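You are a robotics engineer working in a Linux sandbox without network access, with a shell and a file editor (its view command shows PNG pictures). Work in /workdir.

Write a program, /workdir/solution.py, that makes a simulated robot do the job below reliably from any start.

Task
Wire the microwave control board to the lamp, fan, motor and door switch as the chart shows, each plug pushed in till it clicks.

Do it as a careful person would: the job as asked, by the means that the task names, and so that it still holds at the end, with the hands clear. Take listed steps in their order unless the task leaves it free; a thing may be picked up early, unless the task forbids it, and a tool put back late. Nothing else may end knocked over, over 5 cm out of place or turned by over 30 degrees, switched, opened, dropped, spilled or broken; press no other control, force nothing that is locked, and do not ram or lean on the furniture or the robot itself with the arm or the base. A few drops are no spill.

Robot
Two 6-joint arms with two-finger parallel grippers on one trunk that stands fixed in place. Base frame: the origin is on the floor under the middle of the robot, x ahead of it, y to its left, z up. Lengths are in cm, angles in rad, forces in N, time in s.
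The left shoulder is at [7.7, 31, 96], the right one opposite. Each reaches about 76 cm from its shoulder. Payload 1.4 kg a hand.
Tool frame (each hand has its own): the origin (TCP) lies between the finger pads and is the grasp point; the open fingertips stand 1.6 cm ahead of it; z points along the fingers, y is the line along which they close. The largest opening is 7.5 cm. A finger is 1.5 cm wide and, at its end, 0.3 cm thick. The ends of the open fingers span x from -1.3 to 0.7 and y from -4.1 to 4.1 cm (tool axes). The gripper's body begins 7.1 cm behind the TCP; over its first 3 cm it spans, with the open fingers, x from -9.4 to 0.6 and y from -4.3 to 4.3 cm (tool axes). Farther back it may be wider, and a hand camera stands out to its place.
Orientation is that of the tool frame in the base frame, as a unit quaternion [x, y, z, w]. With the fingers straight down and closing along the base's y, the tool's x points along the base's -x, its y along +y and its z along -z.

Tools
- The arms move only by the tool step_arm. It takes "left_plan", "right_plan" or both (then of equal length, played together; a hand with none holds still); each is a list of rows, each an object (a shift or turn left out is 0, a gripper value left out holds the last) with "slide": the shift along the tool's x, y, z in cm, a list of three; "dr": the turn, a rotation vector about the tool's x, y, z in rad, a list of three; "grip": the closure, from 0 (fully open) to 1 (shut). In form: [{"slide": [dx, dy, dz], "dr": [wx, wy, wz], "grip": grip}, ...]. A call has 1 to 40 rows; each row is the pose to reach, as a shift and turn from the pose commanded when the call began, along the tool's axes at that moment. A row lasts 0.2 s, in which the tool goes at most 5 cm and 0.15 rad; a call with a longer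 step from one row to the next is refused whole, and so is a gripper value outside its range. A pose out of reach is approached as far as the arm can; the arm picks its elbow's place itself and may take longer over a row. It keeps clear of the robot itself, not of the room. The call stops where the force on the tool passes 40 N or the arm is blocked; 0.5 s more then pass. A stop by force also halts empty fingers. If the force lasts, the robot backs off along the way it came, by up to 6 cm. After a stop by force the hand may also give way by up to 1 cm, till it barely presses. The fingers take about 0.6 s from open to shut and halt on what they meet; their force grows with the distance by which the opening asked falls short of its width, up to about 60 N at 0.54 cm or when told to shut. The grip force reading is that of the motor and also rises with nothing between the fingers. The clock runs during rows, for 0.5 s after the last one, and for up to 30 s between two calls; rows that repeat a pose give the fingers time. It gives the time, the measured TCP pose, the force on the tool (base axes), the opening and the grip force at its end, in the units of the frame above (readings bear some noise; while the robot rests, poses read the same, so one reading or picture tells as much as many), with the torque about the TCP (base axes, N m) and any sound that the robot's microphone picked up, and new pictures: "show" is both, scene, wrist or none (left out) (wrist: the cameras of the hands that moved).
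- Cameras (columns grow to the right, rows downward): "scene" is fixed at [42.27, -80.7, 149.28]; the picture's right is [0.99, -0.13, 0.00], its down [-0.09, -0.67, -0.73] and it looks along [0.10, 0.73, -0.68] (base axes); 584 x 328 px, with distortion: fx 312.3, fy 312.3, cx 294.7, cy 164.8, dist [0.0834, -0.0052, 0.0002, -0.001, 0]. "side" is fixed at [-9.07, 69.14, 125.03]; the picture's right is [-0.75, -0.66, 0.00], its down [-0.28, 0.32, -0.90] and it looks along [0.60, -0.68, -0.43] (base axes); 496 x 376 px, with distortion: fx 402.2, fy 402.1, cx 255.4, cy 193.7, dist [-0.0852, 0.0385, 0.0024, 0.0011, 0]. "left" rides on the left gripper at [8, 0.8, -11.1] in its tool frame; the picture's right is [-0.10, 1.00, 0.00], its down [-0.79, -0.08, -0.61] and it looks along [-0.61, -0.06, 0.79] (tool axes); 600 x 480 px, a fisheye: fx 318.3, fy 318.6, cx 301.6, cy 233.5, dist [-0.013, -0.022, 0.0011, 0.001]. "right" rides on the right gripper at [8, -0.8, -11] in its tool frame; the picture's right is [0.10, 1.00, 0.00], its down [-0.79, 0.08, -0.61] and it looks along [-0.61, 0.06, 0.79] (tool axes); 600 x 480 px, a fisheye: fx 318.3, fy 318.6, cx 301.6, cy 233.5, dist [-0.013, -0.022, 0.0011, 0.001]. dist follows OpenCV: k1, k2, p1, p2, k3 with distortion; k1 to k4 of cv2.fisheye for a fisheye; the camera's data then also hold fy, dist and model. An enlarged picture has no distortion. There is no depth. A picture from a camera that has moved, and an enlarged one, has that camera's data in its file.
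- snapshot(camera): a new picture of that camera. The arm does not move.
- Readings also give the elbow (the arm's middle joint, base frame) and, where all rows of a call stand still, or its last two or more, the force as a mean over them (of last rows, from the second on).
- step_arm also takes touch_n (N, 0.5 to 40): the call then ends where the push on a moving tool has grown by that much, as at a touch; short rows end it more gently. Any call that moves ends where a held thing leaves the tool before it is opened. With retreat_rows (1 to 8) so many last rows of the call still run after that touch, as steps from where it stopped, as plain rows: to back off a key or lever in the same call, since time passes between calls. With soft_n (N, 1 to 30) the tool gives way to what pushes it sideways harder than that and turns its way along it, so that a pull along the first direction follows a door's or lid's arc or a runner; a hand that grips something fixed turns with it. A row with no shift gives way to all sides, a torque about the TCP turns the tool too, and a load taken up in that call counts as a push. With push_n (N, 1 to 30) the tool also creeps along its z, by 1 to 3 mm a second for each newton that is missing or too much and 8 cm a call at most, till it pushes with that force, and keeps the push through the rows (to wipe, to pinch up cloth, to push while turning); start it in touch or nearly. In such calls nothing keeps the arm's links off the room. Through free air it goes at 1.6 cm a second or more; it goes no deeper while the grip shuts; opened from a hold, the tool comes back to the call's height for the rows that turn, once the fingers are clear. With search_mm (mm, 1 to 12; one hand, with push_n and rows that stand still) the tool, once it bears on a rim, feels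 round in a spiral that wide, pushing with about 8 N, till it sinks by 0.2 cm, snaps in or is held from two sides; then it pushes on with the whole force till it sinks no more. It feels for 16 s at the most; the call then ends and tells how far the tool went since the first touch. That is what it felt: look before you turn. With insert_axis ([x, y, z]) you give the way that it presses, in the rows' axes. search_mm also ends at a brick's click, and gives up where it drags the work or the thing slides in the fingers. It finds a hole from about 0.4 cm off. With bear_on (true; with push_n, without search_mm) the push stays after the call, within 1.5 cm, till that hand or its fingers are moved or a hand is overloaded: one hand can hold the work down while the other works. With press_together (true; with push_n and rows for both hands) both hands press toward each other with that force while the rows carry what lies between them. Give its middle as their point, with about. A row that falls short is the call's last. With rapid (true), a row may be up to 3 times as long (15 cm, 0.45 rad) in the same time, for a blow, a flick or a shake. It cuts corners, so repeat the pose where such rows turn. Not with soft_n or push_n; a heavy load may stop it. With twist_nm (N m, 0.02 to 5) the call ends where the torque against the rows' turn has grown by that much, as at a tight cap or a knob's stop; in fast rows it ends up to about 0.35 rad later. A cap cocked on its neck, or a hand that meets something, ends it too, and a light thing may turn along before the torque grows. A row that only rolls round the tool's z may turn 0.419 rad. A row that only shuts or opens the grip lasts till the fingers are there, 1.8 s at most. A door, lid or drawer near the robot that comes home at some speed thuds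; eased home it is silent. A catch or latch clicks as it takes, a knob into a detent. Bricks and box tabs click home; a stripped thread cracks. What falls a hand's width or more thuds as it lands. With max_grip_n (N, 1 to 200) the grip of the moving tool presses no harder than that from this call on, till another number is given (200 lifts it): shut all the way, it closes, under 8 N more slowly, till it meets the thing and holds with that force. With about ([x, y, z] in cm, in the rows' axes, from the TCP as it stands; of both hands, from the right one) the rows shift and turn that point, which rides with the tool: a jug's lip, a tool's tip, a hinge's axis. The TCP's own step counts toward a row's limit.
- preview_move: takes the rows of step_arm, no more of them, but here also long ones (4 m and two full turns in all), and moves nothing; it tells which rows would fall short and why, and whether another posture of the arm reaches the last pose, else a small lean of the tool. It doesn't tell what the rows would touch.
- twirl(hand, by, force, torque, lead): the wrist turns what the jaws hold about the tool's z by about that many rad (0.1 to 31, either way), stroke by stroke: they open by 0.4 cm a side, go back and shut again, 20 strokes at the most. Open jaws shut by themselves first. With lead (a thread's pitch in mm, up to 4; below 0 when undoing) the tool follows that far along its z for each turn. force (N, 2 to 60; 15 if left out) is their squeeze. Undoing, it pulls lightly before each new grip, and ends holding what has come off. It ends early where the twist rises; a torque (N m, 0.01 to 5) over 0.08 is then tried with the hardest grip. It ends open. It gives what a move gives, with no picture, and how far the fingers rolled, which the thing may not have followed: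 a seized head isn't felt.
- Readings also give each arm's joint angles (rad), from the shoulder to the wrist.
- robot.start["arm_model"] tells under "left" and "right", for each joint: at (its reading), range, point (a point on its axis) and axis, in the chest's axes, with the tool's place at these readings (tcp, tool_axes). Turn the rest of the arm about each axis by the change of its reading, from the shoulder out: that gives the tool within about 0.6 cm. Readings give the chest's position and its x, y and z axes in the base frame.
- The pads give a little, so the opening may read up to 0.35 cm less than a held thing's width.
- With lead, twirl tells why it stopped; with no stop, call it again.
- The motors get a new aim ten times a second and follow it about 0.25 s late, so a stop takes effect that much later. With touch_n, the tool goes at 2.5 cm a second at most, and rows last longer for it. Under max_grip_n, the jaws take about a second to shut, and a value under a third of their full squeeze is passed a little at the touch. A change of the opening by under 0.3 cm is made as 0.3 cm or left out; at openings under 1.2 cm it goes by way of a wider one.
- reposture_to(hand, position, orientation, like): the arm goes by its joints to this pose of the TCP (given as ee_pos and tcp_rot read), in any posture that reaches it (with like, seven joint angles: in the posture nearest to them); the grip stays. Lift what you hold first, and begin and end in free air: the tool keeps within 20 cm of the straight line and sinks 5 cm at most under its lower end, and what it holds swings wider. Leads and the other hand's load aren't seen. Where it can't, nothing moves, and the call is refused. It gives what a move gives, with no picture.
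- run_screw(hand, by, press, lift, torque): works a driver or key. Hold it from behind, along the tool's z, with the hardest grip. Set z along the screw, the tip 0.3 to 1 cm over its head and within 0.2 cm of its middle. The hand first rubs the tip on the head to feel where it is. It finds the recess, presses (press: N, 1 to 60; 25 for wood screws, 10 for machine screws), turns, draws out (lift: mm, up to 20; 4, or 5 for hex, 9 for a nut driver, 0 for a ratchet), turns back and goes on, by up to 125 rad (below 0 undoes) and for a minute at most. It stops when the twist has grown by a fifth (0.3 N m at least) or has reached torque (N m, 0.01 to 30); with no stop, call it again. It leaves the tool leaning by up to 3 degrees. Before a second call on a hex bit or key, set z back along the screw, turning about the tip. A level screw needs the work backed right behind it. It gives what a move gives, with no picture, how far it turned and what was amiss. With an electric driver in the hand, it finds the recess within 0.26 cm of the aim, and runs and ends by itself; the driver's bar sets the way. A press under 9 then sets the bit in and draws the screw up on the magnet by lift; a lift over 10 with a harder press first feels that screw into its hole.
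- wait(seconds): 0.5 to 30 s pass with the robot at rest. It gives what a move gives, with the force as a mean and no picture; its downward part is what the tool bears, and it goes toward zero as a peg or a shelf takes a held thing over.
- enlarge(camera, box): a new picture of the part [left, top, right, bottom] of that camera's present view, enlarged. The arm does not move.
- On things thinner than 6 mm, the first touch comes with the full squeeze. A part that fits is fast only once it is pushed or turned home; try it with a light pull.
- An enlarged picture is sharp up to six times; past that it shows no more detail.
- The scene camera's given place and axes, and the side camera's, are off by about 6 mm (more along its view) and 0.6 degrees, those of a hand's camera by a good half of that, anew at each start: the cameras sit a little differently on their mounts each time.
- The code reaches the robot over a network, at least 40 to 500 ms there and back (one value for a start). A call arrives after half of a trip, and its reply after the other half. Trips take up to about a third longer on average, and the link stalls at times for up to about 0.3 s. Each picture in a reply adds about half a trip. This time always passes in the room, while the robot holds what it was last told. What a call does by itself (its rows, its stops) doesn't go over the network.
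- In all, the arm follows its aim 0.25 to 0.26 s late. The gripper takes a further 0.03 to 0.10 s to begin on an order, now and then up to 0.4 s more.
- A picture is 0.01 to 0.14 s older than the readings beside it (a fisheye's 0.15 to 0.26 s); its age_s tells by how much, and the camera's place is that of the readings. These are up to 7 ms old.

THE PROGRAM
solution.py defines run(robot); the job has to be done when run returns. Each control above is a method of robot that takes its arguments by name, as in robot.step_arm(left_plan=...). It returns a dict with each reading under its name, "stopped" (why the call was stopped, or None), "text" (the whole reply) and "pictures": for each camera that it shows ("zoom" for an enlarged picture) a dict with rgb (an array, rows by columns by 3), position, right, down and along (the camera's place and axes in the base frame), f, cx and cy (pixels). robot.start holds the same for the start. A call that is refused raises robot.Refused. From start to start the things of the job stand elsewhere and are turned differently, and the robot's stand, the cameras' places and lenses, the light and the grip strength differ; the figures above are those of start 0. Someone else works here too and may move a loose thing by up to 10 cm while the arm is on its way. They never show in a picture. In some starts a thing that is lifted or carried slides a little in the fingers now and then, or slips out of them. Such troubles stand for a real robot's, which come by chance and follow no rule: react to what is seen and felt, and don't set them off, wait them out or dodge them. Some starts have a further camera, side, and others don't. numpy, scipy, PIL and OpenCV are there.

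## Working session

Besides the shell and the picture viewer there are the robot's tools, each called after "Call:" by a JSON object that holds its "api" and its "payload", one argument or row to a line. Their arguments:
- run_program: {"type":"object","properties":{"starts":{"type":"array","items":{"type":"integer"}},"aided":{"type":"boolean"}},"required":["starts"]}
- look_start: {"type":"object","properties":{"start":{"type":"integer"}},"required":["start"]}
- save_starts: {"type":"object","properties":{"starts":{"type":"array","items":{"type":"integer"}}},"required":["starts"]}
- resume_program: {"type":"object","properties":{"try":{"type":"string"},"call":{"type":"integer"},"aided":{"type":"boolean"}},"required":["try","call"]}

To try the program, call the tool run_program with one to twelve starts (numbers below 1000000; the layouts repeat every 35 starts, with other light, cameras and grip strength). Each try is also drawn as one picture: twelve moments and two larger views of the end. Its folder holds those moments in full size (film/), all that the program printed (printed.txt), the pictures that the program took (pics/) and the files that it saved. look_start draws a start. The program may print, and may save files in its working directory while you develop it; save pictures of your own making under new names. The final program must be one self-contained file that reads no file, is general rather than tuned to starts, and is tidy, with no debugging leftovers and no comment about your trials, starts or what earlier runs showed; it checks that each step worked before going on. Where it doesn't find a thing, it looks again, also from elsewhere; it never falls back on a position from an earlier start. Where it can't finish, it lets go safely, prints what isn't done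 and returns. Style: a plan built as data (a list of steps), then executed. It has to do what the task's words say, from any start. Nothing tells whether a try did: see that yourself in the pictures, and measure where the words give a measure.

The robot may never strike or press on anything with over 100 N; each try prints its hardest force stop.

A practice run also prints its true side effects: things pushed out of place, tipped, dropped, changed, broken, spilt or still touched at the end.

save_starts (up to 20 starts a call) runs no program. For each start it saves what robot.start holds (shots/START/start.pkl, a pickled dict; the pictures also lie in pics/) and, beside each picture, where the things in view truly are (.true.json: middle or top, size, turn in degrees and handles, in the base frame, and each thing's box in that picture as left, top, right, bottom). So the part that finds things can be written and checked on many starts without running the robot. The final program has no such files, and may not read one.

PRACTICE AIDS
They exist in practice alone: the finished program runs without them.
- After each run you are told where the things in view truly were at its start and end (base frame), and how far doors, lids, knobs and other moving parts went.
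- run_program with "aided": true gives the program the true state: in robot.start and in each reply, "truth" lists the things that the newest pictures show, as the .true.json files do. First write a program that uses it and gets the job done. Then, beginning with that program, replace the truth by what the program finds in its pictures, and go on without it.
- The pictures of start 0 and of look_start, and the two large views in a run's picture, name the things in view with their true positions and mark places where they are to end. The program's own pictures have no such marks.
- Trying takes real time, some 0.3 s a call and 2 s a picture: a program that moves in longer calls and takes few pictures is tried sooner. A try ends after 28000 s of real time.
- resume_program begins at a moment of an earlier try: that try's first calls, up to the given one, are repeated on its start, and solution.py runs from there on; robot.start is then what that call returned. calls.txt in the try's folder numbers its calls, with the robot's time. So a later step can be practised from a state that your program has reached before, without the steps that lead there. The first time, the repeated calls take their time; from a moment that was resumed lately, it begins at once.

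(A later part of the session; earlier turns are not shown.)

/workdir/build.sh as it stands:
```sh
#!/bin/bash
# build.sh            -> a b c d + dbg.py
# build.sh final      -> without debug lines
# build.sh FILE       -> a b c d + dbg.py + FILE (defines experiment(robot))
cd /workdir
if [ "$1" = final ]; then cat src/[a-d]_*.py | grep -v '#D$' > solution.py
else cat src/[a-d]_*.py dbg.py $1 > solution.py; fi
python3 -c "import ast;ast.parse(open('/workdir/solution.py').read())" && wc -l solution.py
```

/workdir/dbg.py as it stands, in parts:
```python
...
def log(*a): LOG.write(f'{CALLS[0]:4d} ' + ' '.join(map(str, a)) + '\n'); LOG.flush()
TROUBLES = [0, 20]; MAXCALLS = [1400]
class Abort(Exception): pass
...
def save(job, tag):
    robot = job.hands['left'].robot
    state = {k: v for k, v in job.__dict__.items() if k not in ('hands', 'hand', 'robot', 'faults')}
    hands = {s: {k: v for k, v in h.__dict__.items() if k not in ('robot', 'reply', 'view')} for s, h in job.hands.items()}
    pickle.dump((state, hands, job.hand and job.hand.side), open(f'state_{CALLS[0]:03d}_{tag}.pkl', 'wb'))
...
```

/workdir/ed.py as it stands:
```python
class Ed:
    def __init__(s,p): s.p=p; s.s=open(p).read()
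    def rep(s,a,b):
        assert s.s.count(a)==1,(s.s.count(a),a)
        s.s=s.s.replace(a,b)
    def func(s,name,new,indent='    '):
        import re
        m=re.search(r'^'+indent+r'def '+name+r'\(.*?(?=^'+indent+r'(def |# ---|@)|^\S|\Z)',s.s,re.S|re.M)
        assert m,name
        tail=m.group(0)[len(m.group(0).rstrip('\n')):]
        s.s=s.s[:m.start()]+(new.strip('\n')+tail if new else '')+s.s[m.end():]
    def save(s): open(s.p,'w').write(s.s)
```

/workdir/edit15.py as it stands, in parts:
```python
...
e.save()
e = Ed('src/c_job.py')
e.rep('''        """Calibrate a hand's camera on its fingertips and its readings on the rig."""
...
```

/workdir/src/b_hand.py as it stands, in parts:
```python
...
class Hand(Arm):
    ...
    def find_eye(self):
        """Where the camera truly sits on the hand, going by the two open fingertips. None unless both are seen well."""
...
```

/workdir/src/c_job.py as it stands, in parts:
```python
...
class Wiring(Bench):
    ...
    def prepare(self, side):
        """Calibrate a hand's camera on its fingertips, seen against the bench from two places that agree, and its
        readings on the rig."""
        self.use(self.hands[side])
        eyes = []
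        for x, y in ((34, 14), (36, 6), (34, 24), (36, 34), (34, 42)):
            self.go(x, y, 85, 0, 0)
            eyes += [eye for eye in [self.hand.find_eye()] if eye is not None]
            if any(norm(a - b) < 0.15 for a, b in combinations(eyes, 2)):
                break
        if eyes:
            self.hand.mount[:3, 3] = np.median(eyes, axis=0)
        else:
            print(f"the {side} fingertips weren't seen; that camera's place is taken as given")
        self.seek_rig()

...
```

```bash
cd /workdir && cat src/a_vision.py
```

```text
"""Wire the microwave control board: plug four two-ended harnesses into the test rig as the chart shows.

Lengths are in cm and angles in rad. A pose is a 4 x 4 matrix. The frames of the rig and of a plug have
x along the way a plug goes in, y to the left and z up.
"""
import re
from itertools import combinations, product

import cv2
import numpy as np
from numpy.linalg import inv, norm
from scipy.sparse.csgraph import dijkstra, minimum_spanning_tree
from scipy.spatial import ConvexHull
from scipy.spatial.distance import cdist
from scipy.spatial.transform import Rotation

# ---------------------------------------------------------------- geometry


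def rot(vector):
    return Rotation.from_rotvec(vector).as_matrix()


def rotvec(R):
    return Rotation.from_matrix(R).as_rotvec()


def pose(R=np.eye(3), p=(0, 0, 0)):
    T = np.eye(4)
    T[:3, :3], T[:3, 3] = R, p
    return T


def shift(x=0.0, y=0.0, z=0.0):
    return pose(p=(x, y, z))


def turn(x=0.0, y=0.0, z=0.0):
    return pose(rot([x, y, z]))


def twist(v):
    return pose(rot(v[3:]), v[:3])


def untwist(T):
    return np.r_[T[:3, 3], rotvec(T[:3, :3])]


def apply(T, points):
    return np.asarray(points) @ T[:3, :3].T + T[:3, 3]


def unit(v):
    return v / np.maximum(norm(v, axis=-1, keepdims=True), 1e-12)


def heading(T):
    return np.arctan2(T[1, 0], T[0, 0])


def level(x, y, z, yaw=0.0):
    return pose(rot([0, 0, yaw]), (x, y, z))


def upright(T):
    return level(*T[:3, 3], heading(T))


def apart(A, B):
    return norm(A[:3, 3] - B[:3, 3])


def gap(points, others):
    """The least distance between two sets of points."""
    return cdist(np.reshape(points, (-1, 3)), np.reshape(others, (-1, 3))).min(initial=99)


def blend(A, B, t):
    """The pose at the share t of the straight way from A to B."""
    return pose(rot(rotvec(B[:3, :3] @ A[:3, :3].T) * t) @ A[:3, :3], A[:3, 3] + (B[:3, 3] - A[:3, 3]) * t)


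# ---------------------------------------------------------------- pictures

# Paints as (lightness, hue in degrees, chroma) against the grey table, in log-opponent colour.
PAINTS = dict(table=(0, 0, 0), white=(0.25, 0, 0), label=(0.08, 0, 0), black=(-0.65, 0, 0), wood=(0, 68, 0.42),
              pcb=(-0.2, 172, 0.5), relay=(-0.1, -118, 0.5), yellow=(0, 84, 1.0), blue=(-0.18, -118, 0.64),
              red=(-0.3, 34, 0.88), green=(-0.24, 153, 0.44))
OPPONENT = np.array([[0.2, 0.2, 0.2], [0.71, -0.71, 0], [0.41, 0.41, -0.82]], np.float32)


def paint_tone(name):
    light, hue, chroma = PAINTS[name]
    return np.array([light, chroma * np.cos(np.radians(hue)), chroma * np.sin(np.radians(hue))])


class View:
    """A picture with its lens. Its tone is given against the grey of the table."""

    def __init__(self, picture, grey=None):
        self.rgb = picture["rgb"]
        axes = np.array([picture["right"], picture["down"], picture["along"]]).T
        self.given = pose(Rotation.from_matrix(axes).as_matrix(), picture["position"])
        self.f = np.array([picture["f"], picture.get("fy", picture["f"])])
        self.c = np.array([picture["cx"], picture["cy"]])
        self.lens = [*picture["dist"][::-1], 1] if picture.get("model") == "fisheye" else None
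        self.scale = max(1.0, self.f[0] / 640)
        tone = np.log(cv2.GaussianBlur(self.rgb.astype(np.float32), (0, 0), 0.7) + 12) @ OPPONENT.T
        self.size = np.array(tone.shape[1::-1])
        if grey is None:
            v, u = 5 * np.array(np.nonzero(((tone[..., 0] > 2.5) & (norm(tone[..., 1:], axis=2) < 0.25))[::5, ::5]))
            x, y, _ = on_plane(self.given, self.ray(np.c_[u, v]), TABLE).T
            bench = (np.abs(x - 50) < 18) & (np.abs(y) < 62)
            grey = np.median(tone[v, u][bench | (bench.sum() < 100)], axis=0)
        self.grey, self.tone = grey, tone - grey

    def project(self, X):
        if self.lens is None:
            return X[..., :2] / np.maximum(X[..., 2:], 1e-3) * self.f + self.c
        r = np.maximum(np.hypot(X[..., 0], X[..., 1]), 1e-9)
        a = np.minimum(np.arctan2(r, X[..., 2]), 1.4)
        return X[..., :2] * (a * np.polyval(self.lens, a * a) / r)[..., None] * self.f + self.c

    def ray(self, uv):
        m = (np.asarray(uv, float) - self.c) / self.f
        if self.lens is not None:
            r = a = np.maximum(norm(m, axis=-1, keepdims=True), 1e-9)
            for _ in range(5):
                a = np.minimum(r / np.polyval(self.lens, a * a), 1.4)
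            m = m * np.tan(a) / r
        return unit(np.concatenate([m, np.ones_like(m[..., :1])], axis=-1))

    def shows(self, uv, margin=3):
        inside = ((uv > margin) & (uv < self.size - 1 - margin)).all(axis=-1)
        return inside if self.lens is None else inside & (norm(uv - self.c, axis=-1) < 0.99 * self.f[0] - margin)

    def mask(self, paint, share=0.5):
        """The pixels that have a paint's hue and that share of its chroma."""
        _, hue, chroma = PAINTS[paint]
        a, b = self.tone[..., 1], self.tone[..., 2]
        off = (np.degrees(np.arctan2(b, a)) - hue + 180) % 360 - 180
        return ((np.abs(off) < (10 if paint == "yellow" else 16)) & (np.hypot(a, b) > share * chroma)).astype(np.uint8)


def sample(image, uv):
    uv = uv.astype(np.float32)
    return cv2.remap(image, uv[..., 0], uv[..., 1], cv2.INTER_LINEAR, borderMode=cv2.BORDER_REPLICATE)


def block(xs, ys, zs, radius=0.0):
    """The corners of a box, with its edges rounded by the radius."""
    arc = np.radians([0, 30, 60, 90]) if radius else [0.0]
    ball = radius * np.array([(np.cos(a) * np.cos(b), np.sin(a) * np.cos(b), np.sin(b)) for a in arc for b in arc])
    middle, half = np.mean([xs, ys, zs], axis=1), np.ptp([xs, ys, zs], axis=1) / 2 - radius
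    return np.concatenate([middle + (half + ball) * (x, y, z) for x in (-1, 1) for y in (-1, 1) for z in (-1, 1)])


def rod(*rings):
    """The corners of a twelve-sided rod along x, from rings (x, radius)."""
    return np.array([(x, r * np.cos(a), r * np.sin(a)) for x, r in rings for a in np.arange(12) * np.pi / 6])


def both(half):
    return -half, half


class Model:
    """A thing made of convex parts (paint, corners). A part with no paint only hides."""

    def __init__(self, parts, spacing):
        self.tones = np.array([paint_tone(p) if p else [np.nan] * 3 for p, _ in parts] + [paint_tone("table")])
        planes, edges = [], []
        for paint, corners in parts:
            hull = ConvexHull(corners)
            planes.append(np.unique(hull.equations.round(6), axis=0))
            for i, neighbours in enumerate(hull.neighbors if paint else ()):
                for j in neighbours[neighbours > i]:
                    a, b = corners[np.intersect1d(hull.simplices[i], hull.simplices[j])]
                    if norm(a - b) > 0.14 and norm(hull.equations[i] - hull.equations[j]) > 1e-3:
                        count = int(np.clip(norm(a - b) / spacing, 2 + (norm(a - b) > 0.5), 17 / spacing))
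                        for t in (np.arange(count) + 0.8) / (count + 0.6):
                            edges.append([*(a + t * (b - a)), *unit(b - a), *hull.equations[i], *hull.equations[j]])
        self.planes, self.first = np.concatenate(planes), np.cumsum([0] + [len(p) for p in planes[:-1]])
        self.points, self.along, self.face_a, self.face_b = np.split(np.array(edges), [3, 6, 10], axis=1)

    def cast(self, eye, rays):
        """The part that each ray meets first (-1 for none), and how far off."""
        rate = rays @ self.planes[:, :3].T + 1e-12
        t = -(self.planes @ [*eye, 1]) / rate
        near = np.maximum.reduceat(np.where(rate < 0, t, -1e6), self.first, axis=1)
        far = np.minimum.reduceat(np.where(rate > 0, t, 1e6), self.first, axis=1)
        t = np.where((near <= far) & (near > 0), near, 1e6)
        return np.where(t.min(axis=1) < 1e6, t.argmin(axis=1), -1), t.min(axis=1)

    def distance(self, points):
        """How far points lie outside the thing, at least."""
        return np.maximum.reduceat(points @ self.planes[:, :3].T + self.planes[:, 3], self.first, axis=1).min(axis=1)

    def covers(self, T, X):
        """Which points in the camera's frame lie behind the thing, with the thing at T."""
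        back = inv(T)
        return self.cast(back[:3, 3], unit(X @ back[:3, :3].T))[1] < norm(X, axis=1)

    def outline(self, T, hidden=None, view=None):
        """The edge points seen with the model at T in the camera: places, directions across, steps in tone."""
        eye = inv(T)[:, 3]
        rim = (self.face_a @ eye > 0) != (self.face_b @ eye > 0)
        if view is not None:
            rim &= view.shows(view.project(apply(T, self.points)))
        points, rays = self.points[rim], self.points[rim] - eye[:3]
        across = unit(np.cross(self.along[rim], rays))
        (a, ta), (b, tb) = (self.cast(eye[:3], unit(rays + s * across)) for s in (0.001, -0.001))
        step = np.nan_to_num(self.tones[a] - self.tones[b])
        seen = (np.minimum(ta, tb) > norm(rays, axis=1) - 0.03) & (norm(step, axis=1) > 0.12)
        if hidden is not None:
            seen &= ~hidden(apply(T, points))
        return points[seen], across[seen], step[seen]


def find_edges(view, T, points, across, step, reach):
    """Look across each outline point for its step in tone. Gives the pixels, the normals and which were found."""
    uv = view.project(apply(T, points))
    t = unit(view.project(apply(T, points + 0.01 * np.cross(across, unit(points - inv(T)[:3, 3])))) - uv)
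    n = np.c_[-t[:, 1], t[:, 0]]
    n *= np.sign(((view.project(apply(T, points + 0.01 * across)) - uv) * n).sum(axis=1))[:, None]
    span = int(round(6 * np.sqrt(view.scale)))
    way = np.arange(-int(2 * reach) - span, int(2 * reach) + span + 1) / 2
    line = uv[:, None] + n[:, None] * way[:, None]
    profile = sum(sample(view.tone, line + (k * view.scale * t)[:, None]) for k in (-1, 0, 1)) / 3
    profile = (profile * (step / (step ** 2).sum(axis=1)[:, None])[:, None]).sum(axis=2)
    rise, way = profile[:, span:] - profile[:, :-span], (way[span:] + way[:-span]) / 2
    mid = rise[:, 1:-1]
    merit = np.minimum(mid, 0.6) * (1 - 0.5 * (way[1:-1] / (reach + span / 4)) ** 2)
    merit = np.where((mid >= rise[:, 2:]) & (mid > rise[:, :-2]), merit, 0)
    j, rows = merit.argmax(axis=1) + 1, np.arange(len(uv))
    a, b, c = rise[rows, j - 1], rise[rows, j], rise[rows, j + 1]
    offset = way[j] + np.clip(0.25 * (a - c) / np.minimum(a - 2 * b + c, -1e-6), -0.5, 0.5)
    return uv + n * offset[:, None], n, merit.max(axis=1) > 0.15


def fit(pairs, T, spread, hidden=None, prior=None, reaches=(7, 4, 3, 2)):
    """Refine a thing's pose T in the camera by its edges, from pairs of model and view. It is held near the prior
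    by the spread of each of its six freedoms. Gives the pose and the share of the outline that is borne out."""
    prior, stiffness = T if prior is None else prior, 1 / np.square(spread)
    for reach in reaches:
        matches, total = [], 0
        for model, view in pairs:
            points, across, step = model.outline(T, hidden, view)
            if len(points):
                uv, n, found = find_edges(view, T, points, across, step, reach * view.scale)
                matches.append((view, points[found], uv[found], n[found]))
                total += len(points)
        if total < 20:
            return T, 0.0

        def misses(T):
            return np.concatenate([((v.project(apply(T, P)) - uv) * n).sum(axis=1) / v.scale for v, P, uv, n in matches])

        for width in (0.5, 0.5, 0.3, 0.3):
            r = misses(T)
            J = np.array([misses(T @ twist(d)) - r for d in np.eye(6) * 1e-4]).T / 1e-4
            w = 4 / (1 + (r / (width * reach)) ** 2) ** 2
            T = T @ twist(-np.linalg.solve(J.T @ (J * w[:, None]) + np.diag(stiffness),
                                           J.T @ (w * r) + stiffness * untwist(inv(prior) @ T)))
    return T, (np.abs(misses(T)) < 1).sum() / total


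def best_pose(model, view, poses, sway, hidden=None, blur=2.5):
    """Of the poses, each with the camera swayed by up to that angle, the one whose outline lies best on edges."""
    image = cv2.GaussianBlur(view.tone, (0, 0), blur)
    slopes = [cv2.Sobel(image, cv2.CV_32F, dx, 1 - dx, scale=blur / 3.2) for dx in (1, 0)]
    count = int(sway * view.f[0] / (1.3 * blur))
    angles = np.arange(-count, count + 1) * 1.3 * blur / view.f[0]
    sways = Rotation.from_rotvec([(x, y, 0) for x in angles for y in angles]).as_matrix()
    ranked = []
    for T in poses:
        outline = model.outline(T, hidden)
        keep = np.flatnonzero(view.shows(view.project(apply(T, outline[0])), -10))
        if len(keep) < 20:
            ranked.append((0.0, T))
            continue
        points, across, step = (a[keep[::1 + len(keep) // 300]] for a in outline)
        X = apply(T, points)
        n = unit(view.project(apply(T, points + 0.01 * across)) - view.project(X))
        uv = view.project(np.einsum("kij,nj->kni", sways, X))
        step = step / (step ** 2).sum(axis=1)[:, None]
        rise = sum((sample(slopes[k], uv) * step).sum(axis=2) * n[:, k] for k in (0, 1))
        merit = (np.clip(rise, -0.3, 0.6) * view.shows(uv)).mean(axis=1)
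        ranked.append((merit.max(), pose(sways[merit.argmax()]) @ T))
    return [T for _, T in sorted(ranked, key=lambda item: -item[0])]


# ---------------------------------------------------------------- the things

TABLE = 74.0                                       # height of the bench
FACE, HOLE = -5.72, 3.56                           # the sockets' fronts and the height of their holes, in the rig
END = 23.5                                         # half the rig's length
SOCKETS = (20.5, 13.0, 5.7, 1.9, -1.9, -5.7, -13.0, -20.5)   # from left to right, as on the chart
SHOULDER, TIP = 0.8, 1.6                           # where a plug's body and its nose end, from its middle
LEAD = 37.0                                        # length of a harness between the middles of its plugs
COLOURS = ("yellow", "blue", "green", "red")


def rig_model(spacing):
    boxes = [("wood", both(5.74), both(END), (0.2, 2.0)), ("pcb", (-5.6, 4.0), both(8.47), (2.46, 2.62)),
             ("relay", (0.75, 3.47), (3.48, 6.78), (2.62, 5.0)),
             (None, (-1.5, 5.7), (9.5, 16.5), (2, 7.2)), (None, (0, 4), (18.8, 22.4), (2, 7.2)),
             (None, (-0.5, 5), (-15.6, -10.4), (2, 4)), (None, (0, 4), (-22, -19), (2, 3.6)),
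             (None, (0.5, 4.2), (-6.8, 2.5), (2.6, 4.3))]
    for y in SOCKETS:
        boxes += [("white", (FACE, FACE + 1.7), (y - 1.19, y + 1.19), (2.62 if abs(y) < 8 else 2.0, 4.58)),
                  ("black", (FACE - 0.001, FACE), (y - 0.565, y + 0.565), (HOLE - 0.36, HOLE + 0.36)),
                  ("label", (-5.741, -5.74), (y - 1.695, y + 1.695), (0.53, 1.7))]
    return Model([(paint, block(*ranges)) for paint, *ranges in boxes], spacing)


def plug_model(colour):
    return Model([(colour, block((-1.6, SHOULDER), both(0.745), both(0.655), 0.11)),
                  ("white", block((SHOULDER - 0.01, TIP - 0.03), both(0.505), both(0.302))),
                  ("black", rod((-1.59, 0.339), (-2.3, 0.339), (-2.35, 0.29))),
                  (None, rod((-2.34, 0.23), (-3.8, 0.3))),
                  *((colour, block((x - 0.046, x + 0.046), both(0.78), both(0.66))) for x in (-1.25, -0.95, -0.65))], 0.07)


RIG, RIG_CLOSE = rig_model(0.35), rig_model(0.1)
PLUGS = {colour: plug_model(colour) for colour in COLOURS}
PLUG_HULL = Model([("black", block((-1.7, SHOULDER + 0.05), both(0.83), both(0.72))),
                   ("black", block((-4, TIP), both(0.55), both(0.35)))], 1.0)


def on_plane(camera, rays, z):
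    """Where rays of a camera meet the level plane at height z."""
    d = rays @ camera[:3, :3].T
    return camera[:3, 3] + d * ((z - camera[2, 3]) / np.minimum(d[..., 2:], -1e-3))


def thick_spots(view, camera, colour, z):
    """The places at height z where a patch of that colour is as thick as a plug, the thickest first."""
    mask = cv2.morphologyEx(view.mask(colour), cv2.MORPH_CLOSE, np.ones((3, 3), np.uint8))
    depth = cv2.GaussianBlur(cv2.distanceTransform(np.pad(mask, 1), cv2.DIST_L2, 5)[1:-1, 1:-1], (0, 0), view.scale)
    v, u = np.nonzero((depth >= cv2.dilate(depth, np.ones((5, 5), np.uint8))) & (depth > 1.5))
    rays = view.ray(np.c_[u, v])
    places = on_plane(camera, rays, z)
    radii = depth[v, u] * norm(places - camera[:3, 3], axis=1) / view.f[0]
    if view.lens is None:
        radii *= rays[:, 2] ** 1.5
    spots = []
    for i in np.argsort(-radii):
        if 0.42 < radii[i] < 1.35 and all(norm(places[i] - p) > 1.5 for p in spots):
            spots.append(places[i])
    return spots


def thinned(points, cell):
    """The mean of the points in each cell of a grid."""
    group = np.unique(np.round(points / cell), axis=0, return_inverse=True)[1].ravel()
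    return np.array([np.bincount(group, points[:, k]) for k in range(3)]).T / np.bincount(group)[:, None]


def trace(points, starts, bridge=4.0):
    """How far along a lead each of its points lies from the nearest start; inf where a gap wider than the bridge
    cuts it off from them."""
    if not len(points) or not len(starts):
        return np.full(len(points), np.inf)
    spans = cdist(points, points)
    linked = (spans < 1) | (minimum_spanning_tree(spans).toarray() > 0) & (spans < bridge)
    return dijkstra(spans * linked, directed=False, indices=cdist(starts, points).argmin(axis=1), min_only=True)


def passes_under(points, others):
    """How often a lead is cut off from view by another."""
    tree = minimum_spanning_tree(cdist(points, points)).tocoo()
    return sum(0.33 < length < 1.2 and gap((points[i] + points[j]) / 2, others) < 0.2
               for i, j, length in zip(tree.row, tree.col, tree.data))


def thin_stretches(places):
    """From the places of a lead's pixels, level poses along its straight stretches, about a centimetre apart."""
    places, stretches = thinned(places, 0.08), []
    for seed in thinned(places, 1.0):
        near = places[norm(places - seed, axis=1) < 1.5]
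        if len(near) > 12:
            sizes, axes = np.linalg.eigh(np.cov(near.T))
            if sizes[2] > 0.65 ** 2 and sizes[1] < 0.27 ** 2:
                stretches.append(level(*near.mean(axis=0), np.arctan2(axes[1, 2], axes[0, 2])))
    return stretches


def plug_marks(view, T, colour):
    """How well a plug at T in the camera has its colour on the body, a pale nose and a dark boot (0 to 1)."""
    model, eye = PLUGS[colour], inv(T)[:3, 3]
    grid = np.stack(np.meshgrid(np.arange(-2.15, 1.6, 0.1), (-0.2, 0, 0.2), (-0.15, 0.15)), axis=-1).reshape(-1, 3)
    box, _ = model.cast(eye, unit(grid - eye))
    uv = view.project(apply(T, grid))[None]
    tone, painted = sample(view.tone, uv)[0], sample(view.mask(colour), uv)[0] > 0
    body = (box == 0) | (box > 3)
    if body.sum() < 4:
        return 0.0
    light = np.median(tone[body, 0]) - PAINTS[colour][0]
    pale = (norm(tone[:, 1:], axis=1) < 0.6 * PAINTS[colour][2]) & (tone[:, 0] > light - 0.1)
    parts = [painted[body], pale[box == 1], (tone[:, 0] < light - 0.3)[box == 2]]
    return np.mean([part.mean() for part in parts if len(part) > 3])


def plug_skin(view, T):
    """The fine pattern on the back of a plug at T in the camera, as a unit vector."""
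    grid = np.stack(np.meshgrid(-1.6, np.arange(-0.6, 0.61, 0.025), np.arange(-0.3, 1.3, 0.025)), axis=-1)[:, 0]
    light = sample(view.tone, view.project(apply(T, grid)))[..., 0]
    return unit((cv2.GaussianBlur(light, (0, 0), 1) - cv2.GaussianBlur(light, (0, 0), 4)).ravel())


def find_plug(view, camera, colour, spot, hidden=None, yaws=np.arange(0, 6.28, 0.2618)):
    """Fit a plug that lies near a spot: flat, on its side or tilted by its lead. Gives its pose in the camera and
    the fit's merit."""
    model, best = PLUGS[colour], (None, 0.0)
    blur = 0.09 * view.f[0] / norm(spot - camera[:3, 3])
    for tilts in ([(0, 0), (90, 0)], [(45, 0), (-45, 0), (0, 28), (90, 28), (0, -24), (90, -24)]):
        for roll, slope in np.radians(tilts):
            poses = [inv(camera) @ level(*spot, yaw) @ turn(y=slope) @ shift(0.4) @ turn(x=roll) for yaw in yaws]
            for T in best_pose(model, view, poses, 0.6 / norm(spot - camera[:3, 3]), hidden, max(blur, 1.2))[:3]:
                T, merit = fit([(model, view)], T, (1, 1, 1, 0.07, 0.07, 0.2), hidden, reaches=(6, 4, 3, 2, 2))
                merit *= min(1.0, 0.15 + plug_marks(view, T, colour))
                if merit > best[1]:
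                    best = (T, merit)
        if best[1] > 0.9:
            break
    return best


def find_rig(view, camera, hidden):
    """Search a wide picture for the rig by its green board. Gives its pose in the camera and the fit's merit."""
    mask, best = view.mask("pcb"), (None, 0.0)
    for operation in (cv2.MORPH_CLOSE, cv2.MORPH_OPEN):
        mask = cv2.morphologyEx(mask, operation, np.ones((5, 5), np.uint8))
    _, labels, stats, _ = cv2.connectedComponentsWithStats(mask)
    for label in 1 + np.argsort(-stats[1:, cv2.CC_STAT_AREA])[:2]:
        v, u = np.nonzero(labels == label)
        x, y, _ = np.median(on_plane(camera, view.ray(np.c_[u, v]), TABLE + 2.6), axis=0)
        poses = [inv(camera) @ level(x, y, TABLE + dz, yaw) @ shift(1)
                 for yaw in np.arange(-0.6, 0.61, 0.04) for dz in (-1, 1)]
        for T in best_pose(RIG, view, poses, 0.12, hidden, 3.0)[:3]:
            found = fit([(RIG, view)], T, (3, 3, 3, 0.2, 0.2, 0.2), hidden, reaches=(9, 7, 5, 4, 3, 2))
            best = max(best, found, key=lambda item: item[1])
        if best[1] > 0.55:
            break
    return best


def behind_gripper(mount, width):
    """A test for the points in a hand camera's frame that its own gripper hides."""
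    eye = mount[:3, 3]

    def hidden(X):
        d = apply(mount, X) - eye
        d = np.where(np.abs(d) < 1e-6, 1e-6, d)
        t = (0.65 - eye[0]) / d[:, 0]
        out, z = np.abs(eye[1] + t * d[:, 1]) - width / 2, eye[2] + t * d[:, 2]
        hit = (t > 0) & (t < 1.1) & ((z < -3.3) & (out < 3.6) | (z < 1.8) & (out > -0.1) & (out < 1.1 - 0.4 * z))
        for side in (-1, 1):
            t = (side * (width / 2 - 0.1) - eye[1]) / d[:, 1]
            x, z = eye[0] + t * d[:, 0], eye[2] + t * d[:, 2]
            hit |= (t > 0) & (t < 1) & (z < 1.8) & (x < 0.8) & (x > z - 2.1)
        return hit

    return hidden
```

```bash
cd /workdir && cat > edit16.py <<'EOF'
from ed import Ed
e = Ed('src/c_job.py')
e.rep('''            eyes += [eye for eye in [self.hand.find_eye()] if eye is not None]
''', '''            eye = self.hand.find_eye()
            eyes += [] if eye is None else [eye]
''')
e.save()
EOF
python3 edit16.py && sed -i 's/TROUBLES = \[0, 20\]; MAXCALLS = \[1400\]/TROUBLES = [0, 40]; MAXCALLS = [2000]/' dbg.py && ./build.sh && python3 names.py | tail -2; ls STOP 2>/dev/null
```

```text
1853 solution.py
attrs undefined set()
long lines [] lines 1732
```

Call:
{"api": "run_program", "payload": {
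  "starts": [332,333,335,336,337,342,344,345,346,347,348,349]
}}

```text
start 332: the program ran to its end; ended at 636 s after 502 calls; force stops 0; side effects: none; picture: runs/072_start332/film.png
truly, at the start (base frame, cm): yellow harness lead middle [44.6, 32.3, 74.2]; yellow harness plug middle [51.5, 40.5, 74.6], turned -53.0 degrees; yellow harness plug middle [54.4, 36.7, 74.6], turned -53.0 degrees; blue harness lead middle [52.9, 55.3, 74.2]; blue harness plug middle [63.5, 53.6, 74.6], turned -112.0 degrees; blue harness plug middle [61.7, 49.2, 74.6], turned -112.0 degrees; red harness lead middle [59.9, -34.3, 74.2]; red harness plug middle [70.2, -30.9, 74.6], turned -85.0 degrees; red harness plug middle [70.6, -35.7, 74.6], turned -85.0 degrees; green harness lead middle [62.3, -22.1, 74.2]; green harness plug middle [73.0, -20.9, 74.6], turned -96.0 degrees; green harness plug middle [72.5, -25.7, 74.6], turned -96.0 degrees
truly, at the end (base frame, cm): yellow harness lead middle [38.3, 19.8, 76.5]; yellow harness plug middle [45.8, 9.8, 77.6], turned -94.0 degrees; yellow harness plug middle [47.1, 28.3, 77.6], turned -94.0 degrees; blue harness lead middle [37.5, 14.3, 76.1]; blue harness plug middle [45.5, 6.0, 77.6], turned -95.0 degrees; blue harness plug middle [46.6, 20.8, 77.6], turned -94.0 degrees; red harness lead middle [36.5, 3.7, 76.2]; red harness plug middle [44.7, -5.1, 77.6], turned -94.0 degrees; red harness plug middle [46.1, 13.5, 77.6], turned -93.0 degrees; green harness lead middle [36.6, -3.8, 76.1]; green harness plug middle [44.1, -12.6, 77.6], turned -95.0 degrees; green harness plug middle [45.2, 2.1, 77.6], turned -93.0 degrees
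done: all eight plugs are home
in 8 calls 502 troubles 0

start 333: the program ran to its end; ended at 670 s after 425 calls; force stops 0; side effects: none; picture: runs/072_start333/film.png
truly, at the start (base frame, cm): yellow harness lead middle [44.7, 36.7, 74.2]; yellow harness plug middle [55.3, 34.9, 74.6], turned -112.0 degrees; yellow harness plug middle [53.5, 30.5, 74.6], turned -112.0 degrees; blue harness lead middle [53.5, 44.5, 74.2]; blue harness plug middle [64.1, 46.6, 74.6], turned -92.0 degrees; blue harness plug middle [63.9, 41.8, 74.6], turned -92.0 degrees; red harness lead middle [59.9, -27.4, 74.2]; red harness plug middle [70.4, -29.5, 74.6], turned -114.0 degrees; red harness plug middle [68.5, -33.9, 74.6], turned -114.0 degrees; green harness lead middle [39.0, -27.3, 74.2]; green harness plug middle [49.8, -26.8, 74.6], turned -101.0 degrees; green harness plug middle [48.9, -31.6, 74.6], turned -101.0 degrees; test rig middle [53.4, 2.9, 77.6], turned -99.0 degrees
truly, at the end (base frame, cm): yellow harness lead middle [41.2, 16.0, 76.4]; yellow harness plug middle [47.3, 5.8, 77.6], turned -100.0 degrees; yellow harness plug middle [50.2, 24.1, 77.6], turned -98.0 degrees; blue harness lead middle [38.9, 11.7, 76.5]; blue harness plug middle [46.7, 2.0, 77.6], turned -99.0 degrees; blue harness plug middle [49.1, 16.8, 77.6], turned -99.0 degrees; red harness lead middle [37.5, 0.3, 76.2]; red harness plug middle [44.9, -8.9, 77.6], turned -99.0 degrees; red harness plug middle [47.9, 9.5, 77.6], turned -98.0 degrees; green harness lead middle [37.0, -7.1, 76.0]; green harness plug middle [43.8, -16.3, 77.6], turned -101.0 degrees; green harness plug middle [46.1, -1.8, 77.6], turned -98.0 degrees
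done: all eight plugs are home
in 8 calls 425 troubles 0

start 335: the program ran to its end; ended at 560 s after 445 calls; force stops 0; side effects: none; picture: runs/072_start335/film.png
truly, at the start (base frame, cm): yellow harness lead middle [42.7, 41.0, 74.2]; yellow harness plug middle [53.4, 39.4, 74.6], turned -112.0 degrees; yellow harness plug middle [51.6, 34.9, 74.6], turned -112.0 degrees; blue harness lead middle [56.9, 46.2, 74.2]; blue harness plug middle [67.6, 46.3, 74.6], turned -102.0 degrees; blue harness plug middle [66.6, 41.6, 74.6], turned -102.0 degrees; red harness lead middle [43.4, -40.0, 74.2]; red harness plug middle [52.2, -33.8, 74.6], turned -68.0 degrees; red harness plug middle [54.0, -38.3, 74.6], turned -68.0 degrees; green harness lead middle [44.7, -25.1, 74.2]; green harness plug middle [55.3, -23.2, 74.6], turned -93.0 degrees; green harness plug middle [55.0, -28.0, 74.6], turned -93.0 degrees
truly, at the end (base frame, cm): yellow harness lead middle [39.1, 19.9, 76.4]; yellow harness plug middle [45.8, 10.1, 77.6], turned -96.0 degrees; yellow harness plug middle [47.7, 28.6, 77.6], turned -95.0 degrees; blue harness lead middle [37.1, 15.6, 76.5]; blue harness plug middle [45.4, 6.3, 77.6], turned -96.0 degrees; blue harness plug middle [46.9, 21.1, 77.6], turned -96.0 degrees; red harness lead middle [36.8, 5.3, 76.5]; red harness plug middle [44.2, -4.7, 77.6], turned -98.0 degrees; red harness plug middle [46.2, 13.8, 77.6], turned -96.0 degrees; green harness lead middle [35.8, -4.1, 75.8]; green harness plug middle [43.5, -12.2, 77.6], turned -97.0 degrees; green harness plug middle [45.0, 2.5, 77.6], turned -95.0 degrees
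done: all eight plugs are home
in 8 calls 445 troubles 0

start 336: the program ran to its end; ended at 606 s after 478 calls; force stops 0; side effects: none; picture: runs/072_start336/film.png
truly, at the start (base frame, cm): yellow harness lead middle [60.6, 42.5, 74.2]; yellow harness plug middle [71.0, 39.8, 74.6], turned -118.0 degrees; yellow harness plug middle [68.7, 35.5, 74.6], turned -118.0 degrees; blue harness lead middle [54.4, 51.4, 74.2]; blue harness plug middle [65.1, 51.3, 74.6], turned -103.0 degrees; blue harness plug middle [64.0, 46.6, 74.6], turned -103.0 degrees; red harness lead middle [53.3, -28.1, 74.2]; red harness plug middle [64.3, -29.2, 74.6], turned -118.0 degrees; red harness plug middle [62.0, -33.5, 74.6], turned -118.0 degrees; green harness lead middle [48.1, -20.1, 74.2]; green harness plug middle [58.8, -21.3, 74.6], turned -109.0 degrees; green harness plug middle [57.3, -25.8, 74.6], turned -109.0 degrees
truly, at the end (base frame, cm): yellow harness lead middle [46.1, 19.2, 76.4]; yellow harness plug middle [52.1, 9.0, 77.6], turned -100.0 degrees; yellow harness plug middle [55.4, 27.2, 77.6], turned -100.0 degrees; blue harness lead middle [43.9, 15.2, 76.6]; blue harness plug middle [51.4, 5.2, 77.6], turned -100.0 degrees; blue harness plug middle [54.0, 19.9, 77.6], turned -100.0 degrees; red harness lead middle [43.0, 4.7, 76.5]; red harness plug middle [49.4, -5.7, 77.6], turned -101.0 degrees; red harness plug middle [52.7, 12.7, 77.6], turned -99.0 degrees; green harness lead middle [41.1, -4.3, 75.9]; green harness plug middle [48.1, -13.1, 77.6], turned -102.0 degrees; green harness plug middle [50.7, 1.4, 77.6], turned -100.0 degrees
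done: all eight plugs are home
in 8 calls 478 troubles 0

start 337: the program ran to its end; ended at 703 s after 515 calls; force stops 0; side effects: none; picture: runs/072_start337/film.png
truly, at the start (base frame, cm): yellow harness lead middle [54.1, 23.8, 74.2]; yellow harness plug middle [62.9, 29.9, 74.6], turned -68.0 degrees; yellow harness plug middle [64.7, 25.4, 74.6], turned -68.0 degrees; blue harness lead middle [44.1, 38.7, 74.2]; blue harness plug middle [54.8, 38.0, 74.6], turned -107.0 degrees; blue harness plug middle [53.5, 33.4, 74.6], turned -107.0 degrees; red harness lead middle [65.2, -39.2, 74.3]; red harness plug middle [74.3, -32.8, 74.6], turned -90.0 degrees; red harness plug middle [74.3, -37.6, 74.6], turned -90.0 degrees; green harness lead middle [56.1, -32.2, 74.2]; green harness plug middle [67.2, -32.1, 74.6], turned -115.0 degrees; green harness plug middle [65.2, -36.4, 74.7], turned -115.0 degrees
truly, at the end (base frame, cm): yellow harness lead middle [38.5, 5.6, 76.1]; yellow harness plug middle [46.2, -3.9, 77.6], turned -94.0 degrees; yellow harness plug middle [46.5, 14.6, 77.6], turned -90.0 degrees; blue harness lead middle [37.7, -0.1, 75.9]; blue harness plug middle [46.2, -7.7, 77.6], turned -92.0 degrees; blue harness plug middle [46.4, 7.0, 77.6], turned -88.0 degrees; red harness lead middle [38.6, -9.4, 76.2]; red harness plug middle [46.1, -18.9, 77.6], turned -92.0 degrees; red harness plug middle [46.3, -0.2, 77.6], turned -90.0 degrees; green harness lead middle [37.6, -18.6, 76.0]; green harness plug middle [46.0, -26.4, 77.6], turned -91.0 degrees; green harness plug middle [46.2, -11.6, 77.6], turned -91.0 degrees
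done: all eight plugs are home
in 8 calls 515 troubles 0

start 342: the program ran to its end; ended at 758 s after 448 calls; force stops 0; side effects: none; picture: runs/072_start342/film.png
truly, at the start (base frame, cm): yellow harness lead middle [47.8, 19.4, 74.2]; yellow harness plug middle [56.6, 25.5, 74.6], turned -68.0 degrees; yellow harness plug middle [58.4, 21.1, 74.6], turned -68.0 degrees; blue harness lead middle [55.1, 30.1, 74.2]; blue harness plug middle [63.3, 37.0, 74.6], turned -63.0 degrees; blue harness plug middle [65.5, 32.8, 74.6], turned -63.0 degrees; red harness lead middle [52.6, -43.2, 74.5]; red harness plug middle [63.4, -45.0, 74.6], turned -118.0 degrees; red harness plug middle [61.1, -49.2, 74.6], turned -118.0 degrees; green harness lead middle [47.3, -41.6, 74.2]; green harness plug middle [56.4, -35.8, 74.6], turned -70.0 degrees; green harness plug middle [58.0, -40.3, 74.6], turned -70.0 degrees
truly, at the end (base frame, cm): yellow harness lead middle [37.6, 1.3, 76.3]; yellow harness plug middle [46.9, -6.8, 77.6], turned -81.0 degrees; yellow harness plug middle [43.8, 11.6, 77.6], turned -80.0 degrees; blue harness lead middle [37.7, -4.4, 76.1]; blue harness plug middle [47.5, -10.5, 77.6], turned -81.0 degrees; blue harness plug middle [45.1, 4.2, 77.6], turned -80.0 degrees; red harness lead middle [39.7, -13.8, 76.7]; red harness plug middle [49.3, -21.5, 77.6], turned -81.0 degrees; red harness plug middle [46.2, -3.1, 77.6], turned -79.0 degrees; green harness lead middle [41.0, -23.0, 75.9]; green harness plug middle [50.6, -28.9, 77.6], turned -81.0 degrees; green harness plug middle [48.1, -14.3, 77.6], turned -80.0 degrees
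done: all eight plugs are home
in 8 calls 448 troubles 0

start 344: the program ran to its end; ended at 617 s after 425 calls; force stops 0; side effects: none; picture: runs/072_start344/film.png
truly, at the start (base frame, cm): yellow harness lead middle [46.5, 25.8, 74.2]; yellow harness plug middle [56.7, 29.3, 74.6], turned -84.0 degrees; yellow harness plug middle [57.2, 24.5, 74.6], turned -84.0 degrees; blue harness lead middle [52.5, 36.1, 74.2]; blue harness plug middle [63.2, 37.5, 74.6], turned -95.0 degrees; blue harness plug middle [62.8, 32.8, 74.6], turned -95.0 degrees; red harness lead middle [51.9, -43.1, 74.2]; red harness plug middle [62.6, -43.9, 74.6], turned -107.0 degrees; red harness plug middle [61.2, -48.4, 74.6], turned -107.0 degrees; green harness lead middle [41.8, -34.7, 74.2]; green harness plug middle [51.6, -30.3, 74.6], turned -79.0 degrees; green harness plug middle [52.6, -35.0, 74.6], turned -79.0 degrees
truly, at the end (base frame, cm): yellow harness lead middle [42.2, 8.9, 76.2]; yellow harness plug middle [49.7, -0.3, 77.6], turned -92.0 degrees; yellow harness plug middle [50.1, 18.2, 77.6], turned -90.0 degrees; blue harness lead middle [40.7, 4.6, 76.5]; blue harness plug middle [49.6, -4.1, 77.6], turned -92.0 degrees; blue harness plug middle [49.9, 10.8, 77.6], turned -91.0 degrees; red harness lead middle [41.3, -5.8, 76.6]; red harness plug middle [49.4, -15.2, 77.6], turned -92.0 degrees; red harness plug middle [49.8, 3.4, 77.6], turned -91.0 degrees; green harness lead middle [41.0, -15.2, 75.8]; green harness plug middle [49.3, -22.8, 77.6], turned -92.0 degrees; green harness plug middle [49.6, -8.0, 77.6], turned -91.0 degrees
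done: all eight plugs are home
in 8 calls 425 troubles 0

start 345: the program ran to its end; ended at 840 s after 483 calls; force stops 0; side effects: none; picture: runs/072_start345/film.png
truly, at the start (base frame, cm): yellow harness lead middle [51.5, 29.4, 74.2]; yellow harness plug middle [61.2, 34.0, 74.6], turned -77.0 degrees; yellow harness plug middle [62.2, 29.3, 74.6], turned -77.0 degrees; blue harness lead middle [42.8, 45.6, 74.2]; blue harness plug middle [53.3, 47.8, 74.6], turned -91.0 degrees; blue harness plug middle [53.2, 43.0, 74.6], turned -91.0 degrees; red harness lead middle [57.6, -30.3, 74.3]; red harness plug middle [67.2, -25.2, 74.6], turned -110.0 degrees; red harness plug middle [65.5, -29.7, 74.6], turned -110.0 degrees; green harness lead middle [44.0, -25.6, 74.2]; green harness plug middle [54.8, -25.1, 74.6], turned -100.0 degrees; green harness plug middle [53.9, -29.8, 74.7], turned -100.0 degrees
truly, at the end (base frame, cm): yellow harness lead middle [42.6, 15.3, 76.4]; yellow harness plug middle [48.5, 5.1, 77.6], turned -101.0 degrees; yellow harness plug middle [52.0, 23.3, 77.6], turned -100.0 degrees; blue harness lead middle [40.4, 11.3, 76.5]; blue harness plug middle [47.8, 1.3, 77.6], turned -101.0 degrees; blue harness plug middle [50.6, 16.0, 77.6], turned -101.0 degrees; red harness lead middle [41.0, 1.4, 76.2]; red harness plug middle [45.7, -9.6, 77.6], turned -101.0 degrees; red harness plug middle [49.2, 8.8, 77.6], turned -101.0 degrees; green harness lead middle [37.4, -8.0, 75.8]; green harness plug middle [44.3, -16.9, 77.6], turned -103.0 degrees; green harness plug middle [47.1, -2.4, 77.6], turned -100.0 degrees
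done: all eight plugs are home
in 8 calls 483 troubles 0

start 346: the program ran to its end; ended at 607 s after 473 calls; force stops 0; side effects: none; picture: runs/072_start346/film.png
truly, at the start (base frame, cm): yellow harness lead middle [60.6, 26.9, 74.2]; yellow harness plug middle [69.1, 24.7, 74.6], turned -90.0 degrees; yellow harness plug middle [69.1, 19.9, 74.6], turned -90.0 degrees; blue harness lead middle [52.1, 43.5, 74.2]; blue harness plug middle [62.8, 44.5, 74.6], turned -98.0 degrees; blue harness plug middle [62.2, 39.7, 74.6], turned -98.0 degrees; red harness lead middle [45.2, -44.1, 74.2]; red harness plug middle [55.0, -39.7, 74.6], turned -79.0 degrees; red harness plug middle [55.9, -44.4, 74.6], turned -79.0 degrees; green harness lead middle [40.0, -32.6, 74.2]; green harness plug middle [47.4, -24.9, 74.6], turned -57.0 degrees; green harness plug middle [50.1, -28.9, 74.6], turned -57.0 degrees; test rig middle [53.7, 2.9, 77.6], turned -89.0 degrees
truly, at the end (base frame, cm): yellow harness lead middle [39.1, 13.6, 76.5]; yellow harness plug middle [46.8, 5.0, 77.6], turned -89.0 degrees; yellow harness plug middle [46.4, 23.6, 77.6], turned -88.0 degrees; blue harness lead middle [37.8, 9.1, 76.4]; blue harness plug middle [46.8, 1.2, 77.6], turned -89.0 degrees; blue harness plug middle [46.6, 16.1, 77.6], turned -89.0 degrees; red harness lead middle [38.7, -1.0, 76.4]; red harness plug middle [47.0, -9.9, 77.6], turned -90.0 degrees; red harness plug middle [46.7, 8.7, 77.6], turned -88.0 degrees; green harness lead middle [38.6, -10.1, 75.8]; green harness plug middle [47.1, -17.4, 77.6], turned -90.0 degrees; green harness plug middle [46.9, -2.7, 77.6], turned -89.0 degrees
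done: all eight plugs are home
in 8 calls 473 troubles 0

start 347: the program ran to its end; ended at 785 s after 472 calls; force stops 0; side effects: none; picture: runs/072_start347/film.png
truly, at the start (base frame, cm): yellow harness lead middle [37.9, 17.7, 74.2]; yellow harness plug middle [45.0, 25.8, 74.7], turned -54.0 degrees; yellow harness plug middle [47.8, 21.9, 74.6], turned -54.0 degrees; blue harness lead middle [50.1, 26.5, 74.3]; blue harness plug middle [58.4, 26.5, 74.6], turned -70.0 degrees; blue harness plug middle [60.0, 21.9, 74.6], turned -70.0 degrees; red harness lead middle [43.2, -49.6, 74.2]; red harness plug middle [52.3, -43.9, 74.6], turned -71.0 degrees; red harness plug middle [53.9, -48.4, 74.6], turned -71.0 degrees; green harness lead middle [49.9, -34.1, 74.2]; green harness plug middle [60.3, -37.1, 74.6], turned -119.0 degrees; green harness plug middle [57.9, -41.3, 74.6], turned -119.0 degrees; test rig middle [53.2, -7.6, 77.7], turned -100.0 degrees
truly, at the end (base frame, cm): yellow harness lead middle [40.3, 5.6, 76.1]; yellow harness plug middle [46.3, -5.1, 77.6], turned -102.0 degrees; yellow harness plug middle [49.8, 13.2, 77.6], turned -100.0 degrees; blue harness lead middle [38.8, -0.5, 76.3]; blue harness plug middle [45.6, -8.8, 77.6], turned -101.0 degrees; blue harness plug middle [48.4, 5.8, 77.6], turned -100.0 degrees; red harness lead middle [36.9, -9.1, 76.6]; red harness plug middle [43.5, -19.7, 77.6], turned -101.0 degrees; red harness plug middle [47.0, -1.4, 77.6], turned -101.0 degrees; green harness lead middle [35.3, -18.0, 75.8]; green harness plug middle [42.1, -27.1, 77.6], turned -102.0 degrees; green harness plug middle [44.8, -12.6, 77.6], turned -100.0 degrees
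done: all eight plugs are home
in 8 calls 472 troubles 0

start 348: the program ran to its end; ended at 1277 s after 752 calls; force stops 0; side effects: none; picture: runs/072_start348/film.png
truly, at the start (base frame, cm): yellow harness lead middle [40.6, 33.4, 74.2]; yellow harness plug middle [49.1, 40.0, 74.6], turned -65.0 degrees; yellow harness plug middle [51.1, 35.6, 74.6], turned -65.0 degrees; blue harness lead middle [56.1, 41.8, 74.2]; blue harness plug middle [65.1, 44.4, 74.6], turned -65.0 degrees; blue harness plug middle [67.1, 40.0, 74.6], turned -65.0 degrees; red harness lead middle [59.0, -17.6, 74.2]; red harness plug middle [69.7, -18.3, 74.6], turned -107.0 degrees; red harness plug middle [68.3, -22.9, 74.6], turned -107.0 degrees; green harness lead middle [41.6, -25.2, 74.2]; green harness plug middle [52.1, -23.0, 74.6], turned -91.0 degrees; green harness plug middle [52.0, -27.8, 74.6], turned -91.0 degrees; test rig middle [54.0, 6.8, 77.7], turned -80.0 degrees
truly, at the end (base frame, cm): yellow harness lead middle [37.7, 15.8, 76.1]; yellow harness plug middle [46.9, 7.9, 77.6], turned -81.0 degrees; yellow harness plug middle [43.9, 26.2, 77.6], turned -80.0 degrees; blue harness lead middle [38.2, 9.5, 76.6]; blue harness plug middle [47.6, 4.1, 77.6], turned -80.0 degrees; blue harness plug middle [45.1, 18.8, 77.6], turned -80.0 degrees; red harness lead middle [40.1, 1.3, 76.5]; red harness plug middle [46.3, 11.6, 77.6], turned 100.0 degrees; red harness plug middle [49.4, -6.8, 77.6], turned -83.0 degrees; green harness lead middle [41.2, -8.4, 76.0]; green harness plug middle [50.6, -14.2, 77.6], turned -82.0 degrees; green harness plug middle [48.2, 0.3, 77.6], turned -80.0 degrees
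done: all eight plugs are home
in 8 calls 752 troubles 2

start 349: the program ran to its end; ended at 653 s after 547 calls; force stops 0; side effects: none; picture: runs/072_start349/film.png
truly, at the start (base frame, cm): yellow harness lead middle [58.6, 26.0, 74.2]; yellow harness plug middle [68.7, 29.6, 74.6], turned -83.0 degrees; yellow harness plug middle [69.3, 24.9, 74.6], turned -83.0 degrees; blue harness lead middle [35.1, 47.3, 74.2]; blue harness plug middle [45.8, 48.4, 74.6], turned -97.0 degrees; blue harness plug middle [45.2, 43.7, 74.6], turned -97.0 degrees; red harness lead middle [43.9, -38.5, 74.2]; red harness plug middle [53.6, -33.9, 74.6], turned -78.0 degrees; red harness plug middle [54.6, -38.5, 74.6], turned -78.0 degrees; green harness lead middle [53.5, -29.1, 74.2]; green harness plug middle [62.6, -24.1, 74.6], turned -66.0 degrees; green harness plug middle [64.5, -28.5, 74.6], turned -66.0 degrees; test rig middle [53.4, 2.9, 77.7], turned -82.0 degrees
truly, at the end (base frame, cm): yellow harness lead middle [37.1, 11.3, 76.4]; yellow harness plug middle [46.4, 3.6, 77.6], turned -82.0 degrees; yellow harness plug middle [43.4, 21.9, 77.6], turned -80.0 degrees; blue harness lead middle [36.1, 6.3, 76.0]; blue harness plug middle [47.0, -0.2, 77.6], turned 98.0 degrees; blue harness plug middle [44.6, 14.5, 77.6], turned 99.0 degrees; red harness lead middle [39.3, -3.5, 76.3]; red harness plug middle [48.7, -11.1, 77.6], turned -82.0 degrees; red harness plug middle [45.8, 7.2, 77.6], turned -77.0 degrees; green harness lead middle [40.4, -13.1, 76.0]; green harness plug middle [49.9, -18.5, 77.6], turned -82.0 degrees; green harness plug middle [47.6, -4.0, 77.6], turned -79.0 degrees
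done: all eight plugs are home
in 8 calls 547 troubles 0
```

```bash
cd /workdir; grep -H '!!\|\*\*' runs/072_*/log.txt; for d in runs/072_*; do echo $d $(grep -c 'mount' $d/log.txt) "stray:" $(grep 'stray' $d/log.txt | awk '{print $3}' | tr '\n' ' '); done; grep -H "socket [0-9]" runs/072_*/log.txt | awk '{print $1,$5,$6}' | awk '$3<0.66 || $3=="empty"' | head -30
```

```text
runs/072_start348/log.txt:  20 **  step_arm stopped in row 4 (right hand): the held thing left the tool; the commanded pose is now the measured one 
runs/072_start348/log.txt:  25 !! setback (swing): the load doesn't follow
runs/072_start348/log.txt: 176 !! setback (advance): the plug has slid in the fingers
runs/072_start332 4 stray: 0.008 0.008 0.029 0.029
runs/072_start333 4 stray: 0.005 0.006 0.019 0.019
runs/072_start335 5 stray: 0.34 0.02 0.02 0.019 0.02
runs/072_start336 4 stray: 0.009 0.009 0.003 0.003
runs/072_start337 4 stray: 0.002 0.002 0.006 0.006
runs/072_start342 4 stray: 0.008 0.008 0.0 0.0
runs/072_start344 4 stray: 0.041 0.041 0.002 0.002
runs/072_start345 4 stray: 0.008 0.008 0.006 0.006
runs/072_start346 4 stray: 0.004 0.004 0.021 0.021
runs/072_start347 4 stray: 0.011 0.011 0.007 0.007
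runs/072_start348 4 stray: 0.002 0.003 0.002 0.002
runs/072_start349 4 stray: 0.009 0.009 0.007 0.008
runs/072_start332/log.txt: 0.87 0.01
runs/072_start332/log.txt: 0.8 -0.01
runs/072_start332/log.txt: 0.84 -0.01
runs/072_start332/log.txt: 0.83 -0.0
runs/072_start332/log.txt: 0.8 0.0
runs/072_start332/log.txt: 0.81 0.0
runs/072_start332/log.txt: 0.82 -0.0
runs/072_start332/log.txt: 0.81 0.0
runs/072_start332/log.txt: 0.83 -0.01
runs/072_start332/log.txt: 0.81 -0.01
runs/072_start332/log.txt: 0.84 -0.01
runs/072_start332/log.txt: 0.82 0.01
runs/072_start332/log.txt: 0.8 -0.04
runs/072_start332/log.txt: 0.85 -0.01
runs/072_start332/log.txt: 0.84 0.02
runs/072_start333/log.txt: 0.84 0.03
runs/072_start333/log.txt: 0.82 -0.0
runs/072_start333/log.txt: 0.87 0.01
runs/072_start333/log.txt: 0.83 -0.03
runs/072_start333/log.txt: 0.83 -0.01
runs/072_start333/log.txt: 0.8 -0.0
runs/072_start333/log.txt: 0.78 0.01
runs/072_start333/log.txt: 0.78 -0.0
runs/072_start333/log.txt: 0.84 -0.03
runs/072_start333/log.txt: 0.8 0.01
runs/072_start333/log.txt: 0.83 -0.03
runs/072_start333/log.txt: 0.8 0.0
runs/072_start333/log.txt: 0.84 -0.03
runs/072_start333/log.txt: 0.84 -0.0
runs/072_start333/log.txt: 0.82 0.05
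```

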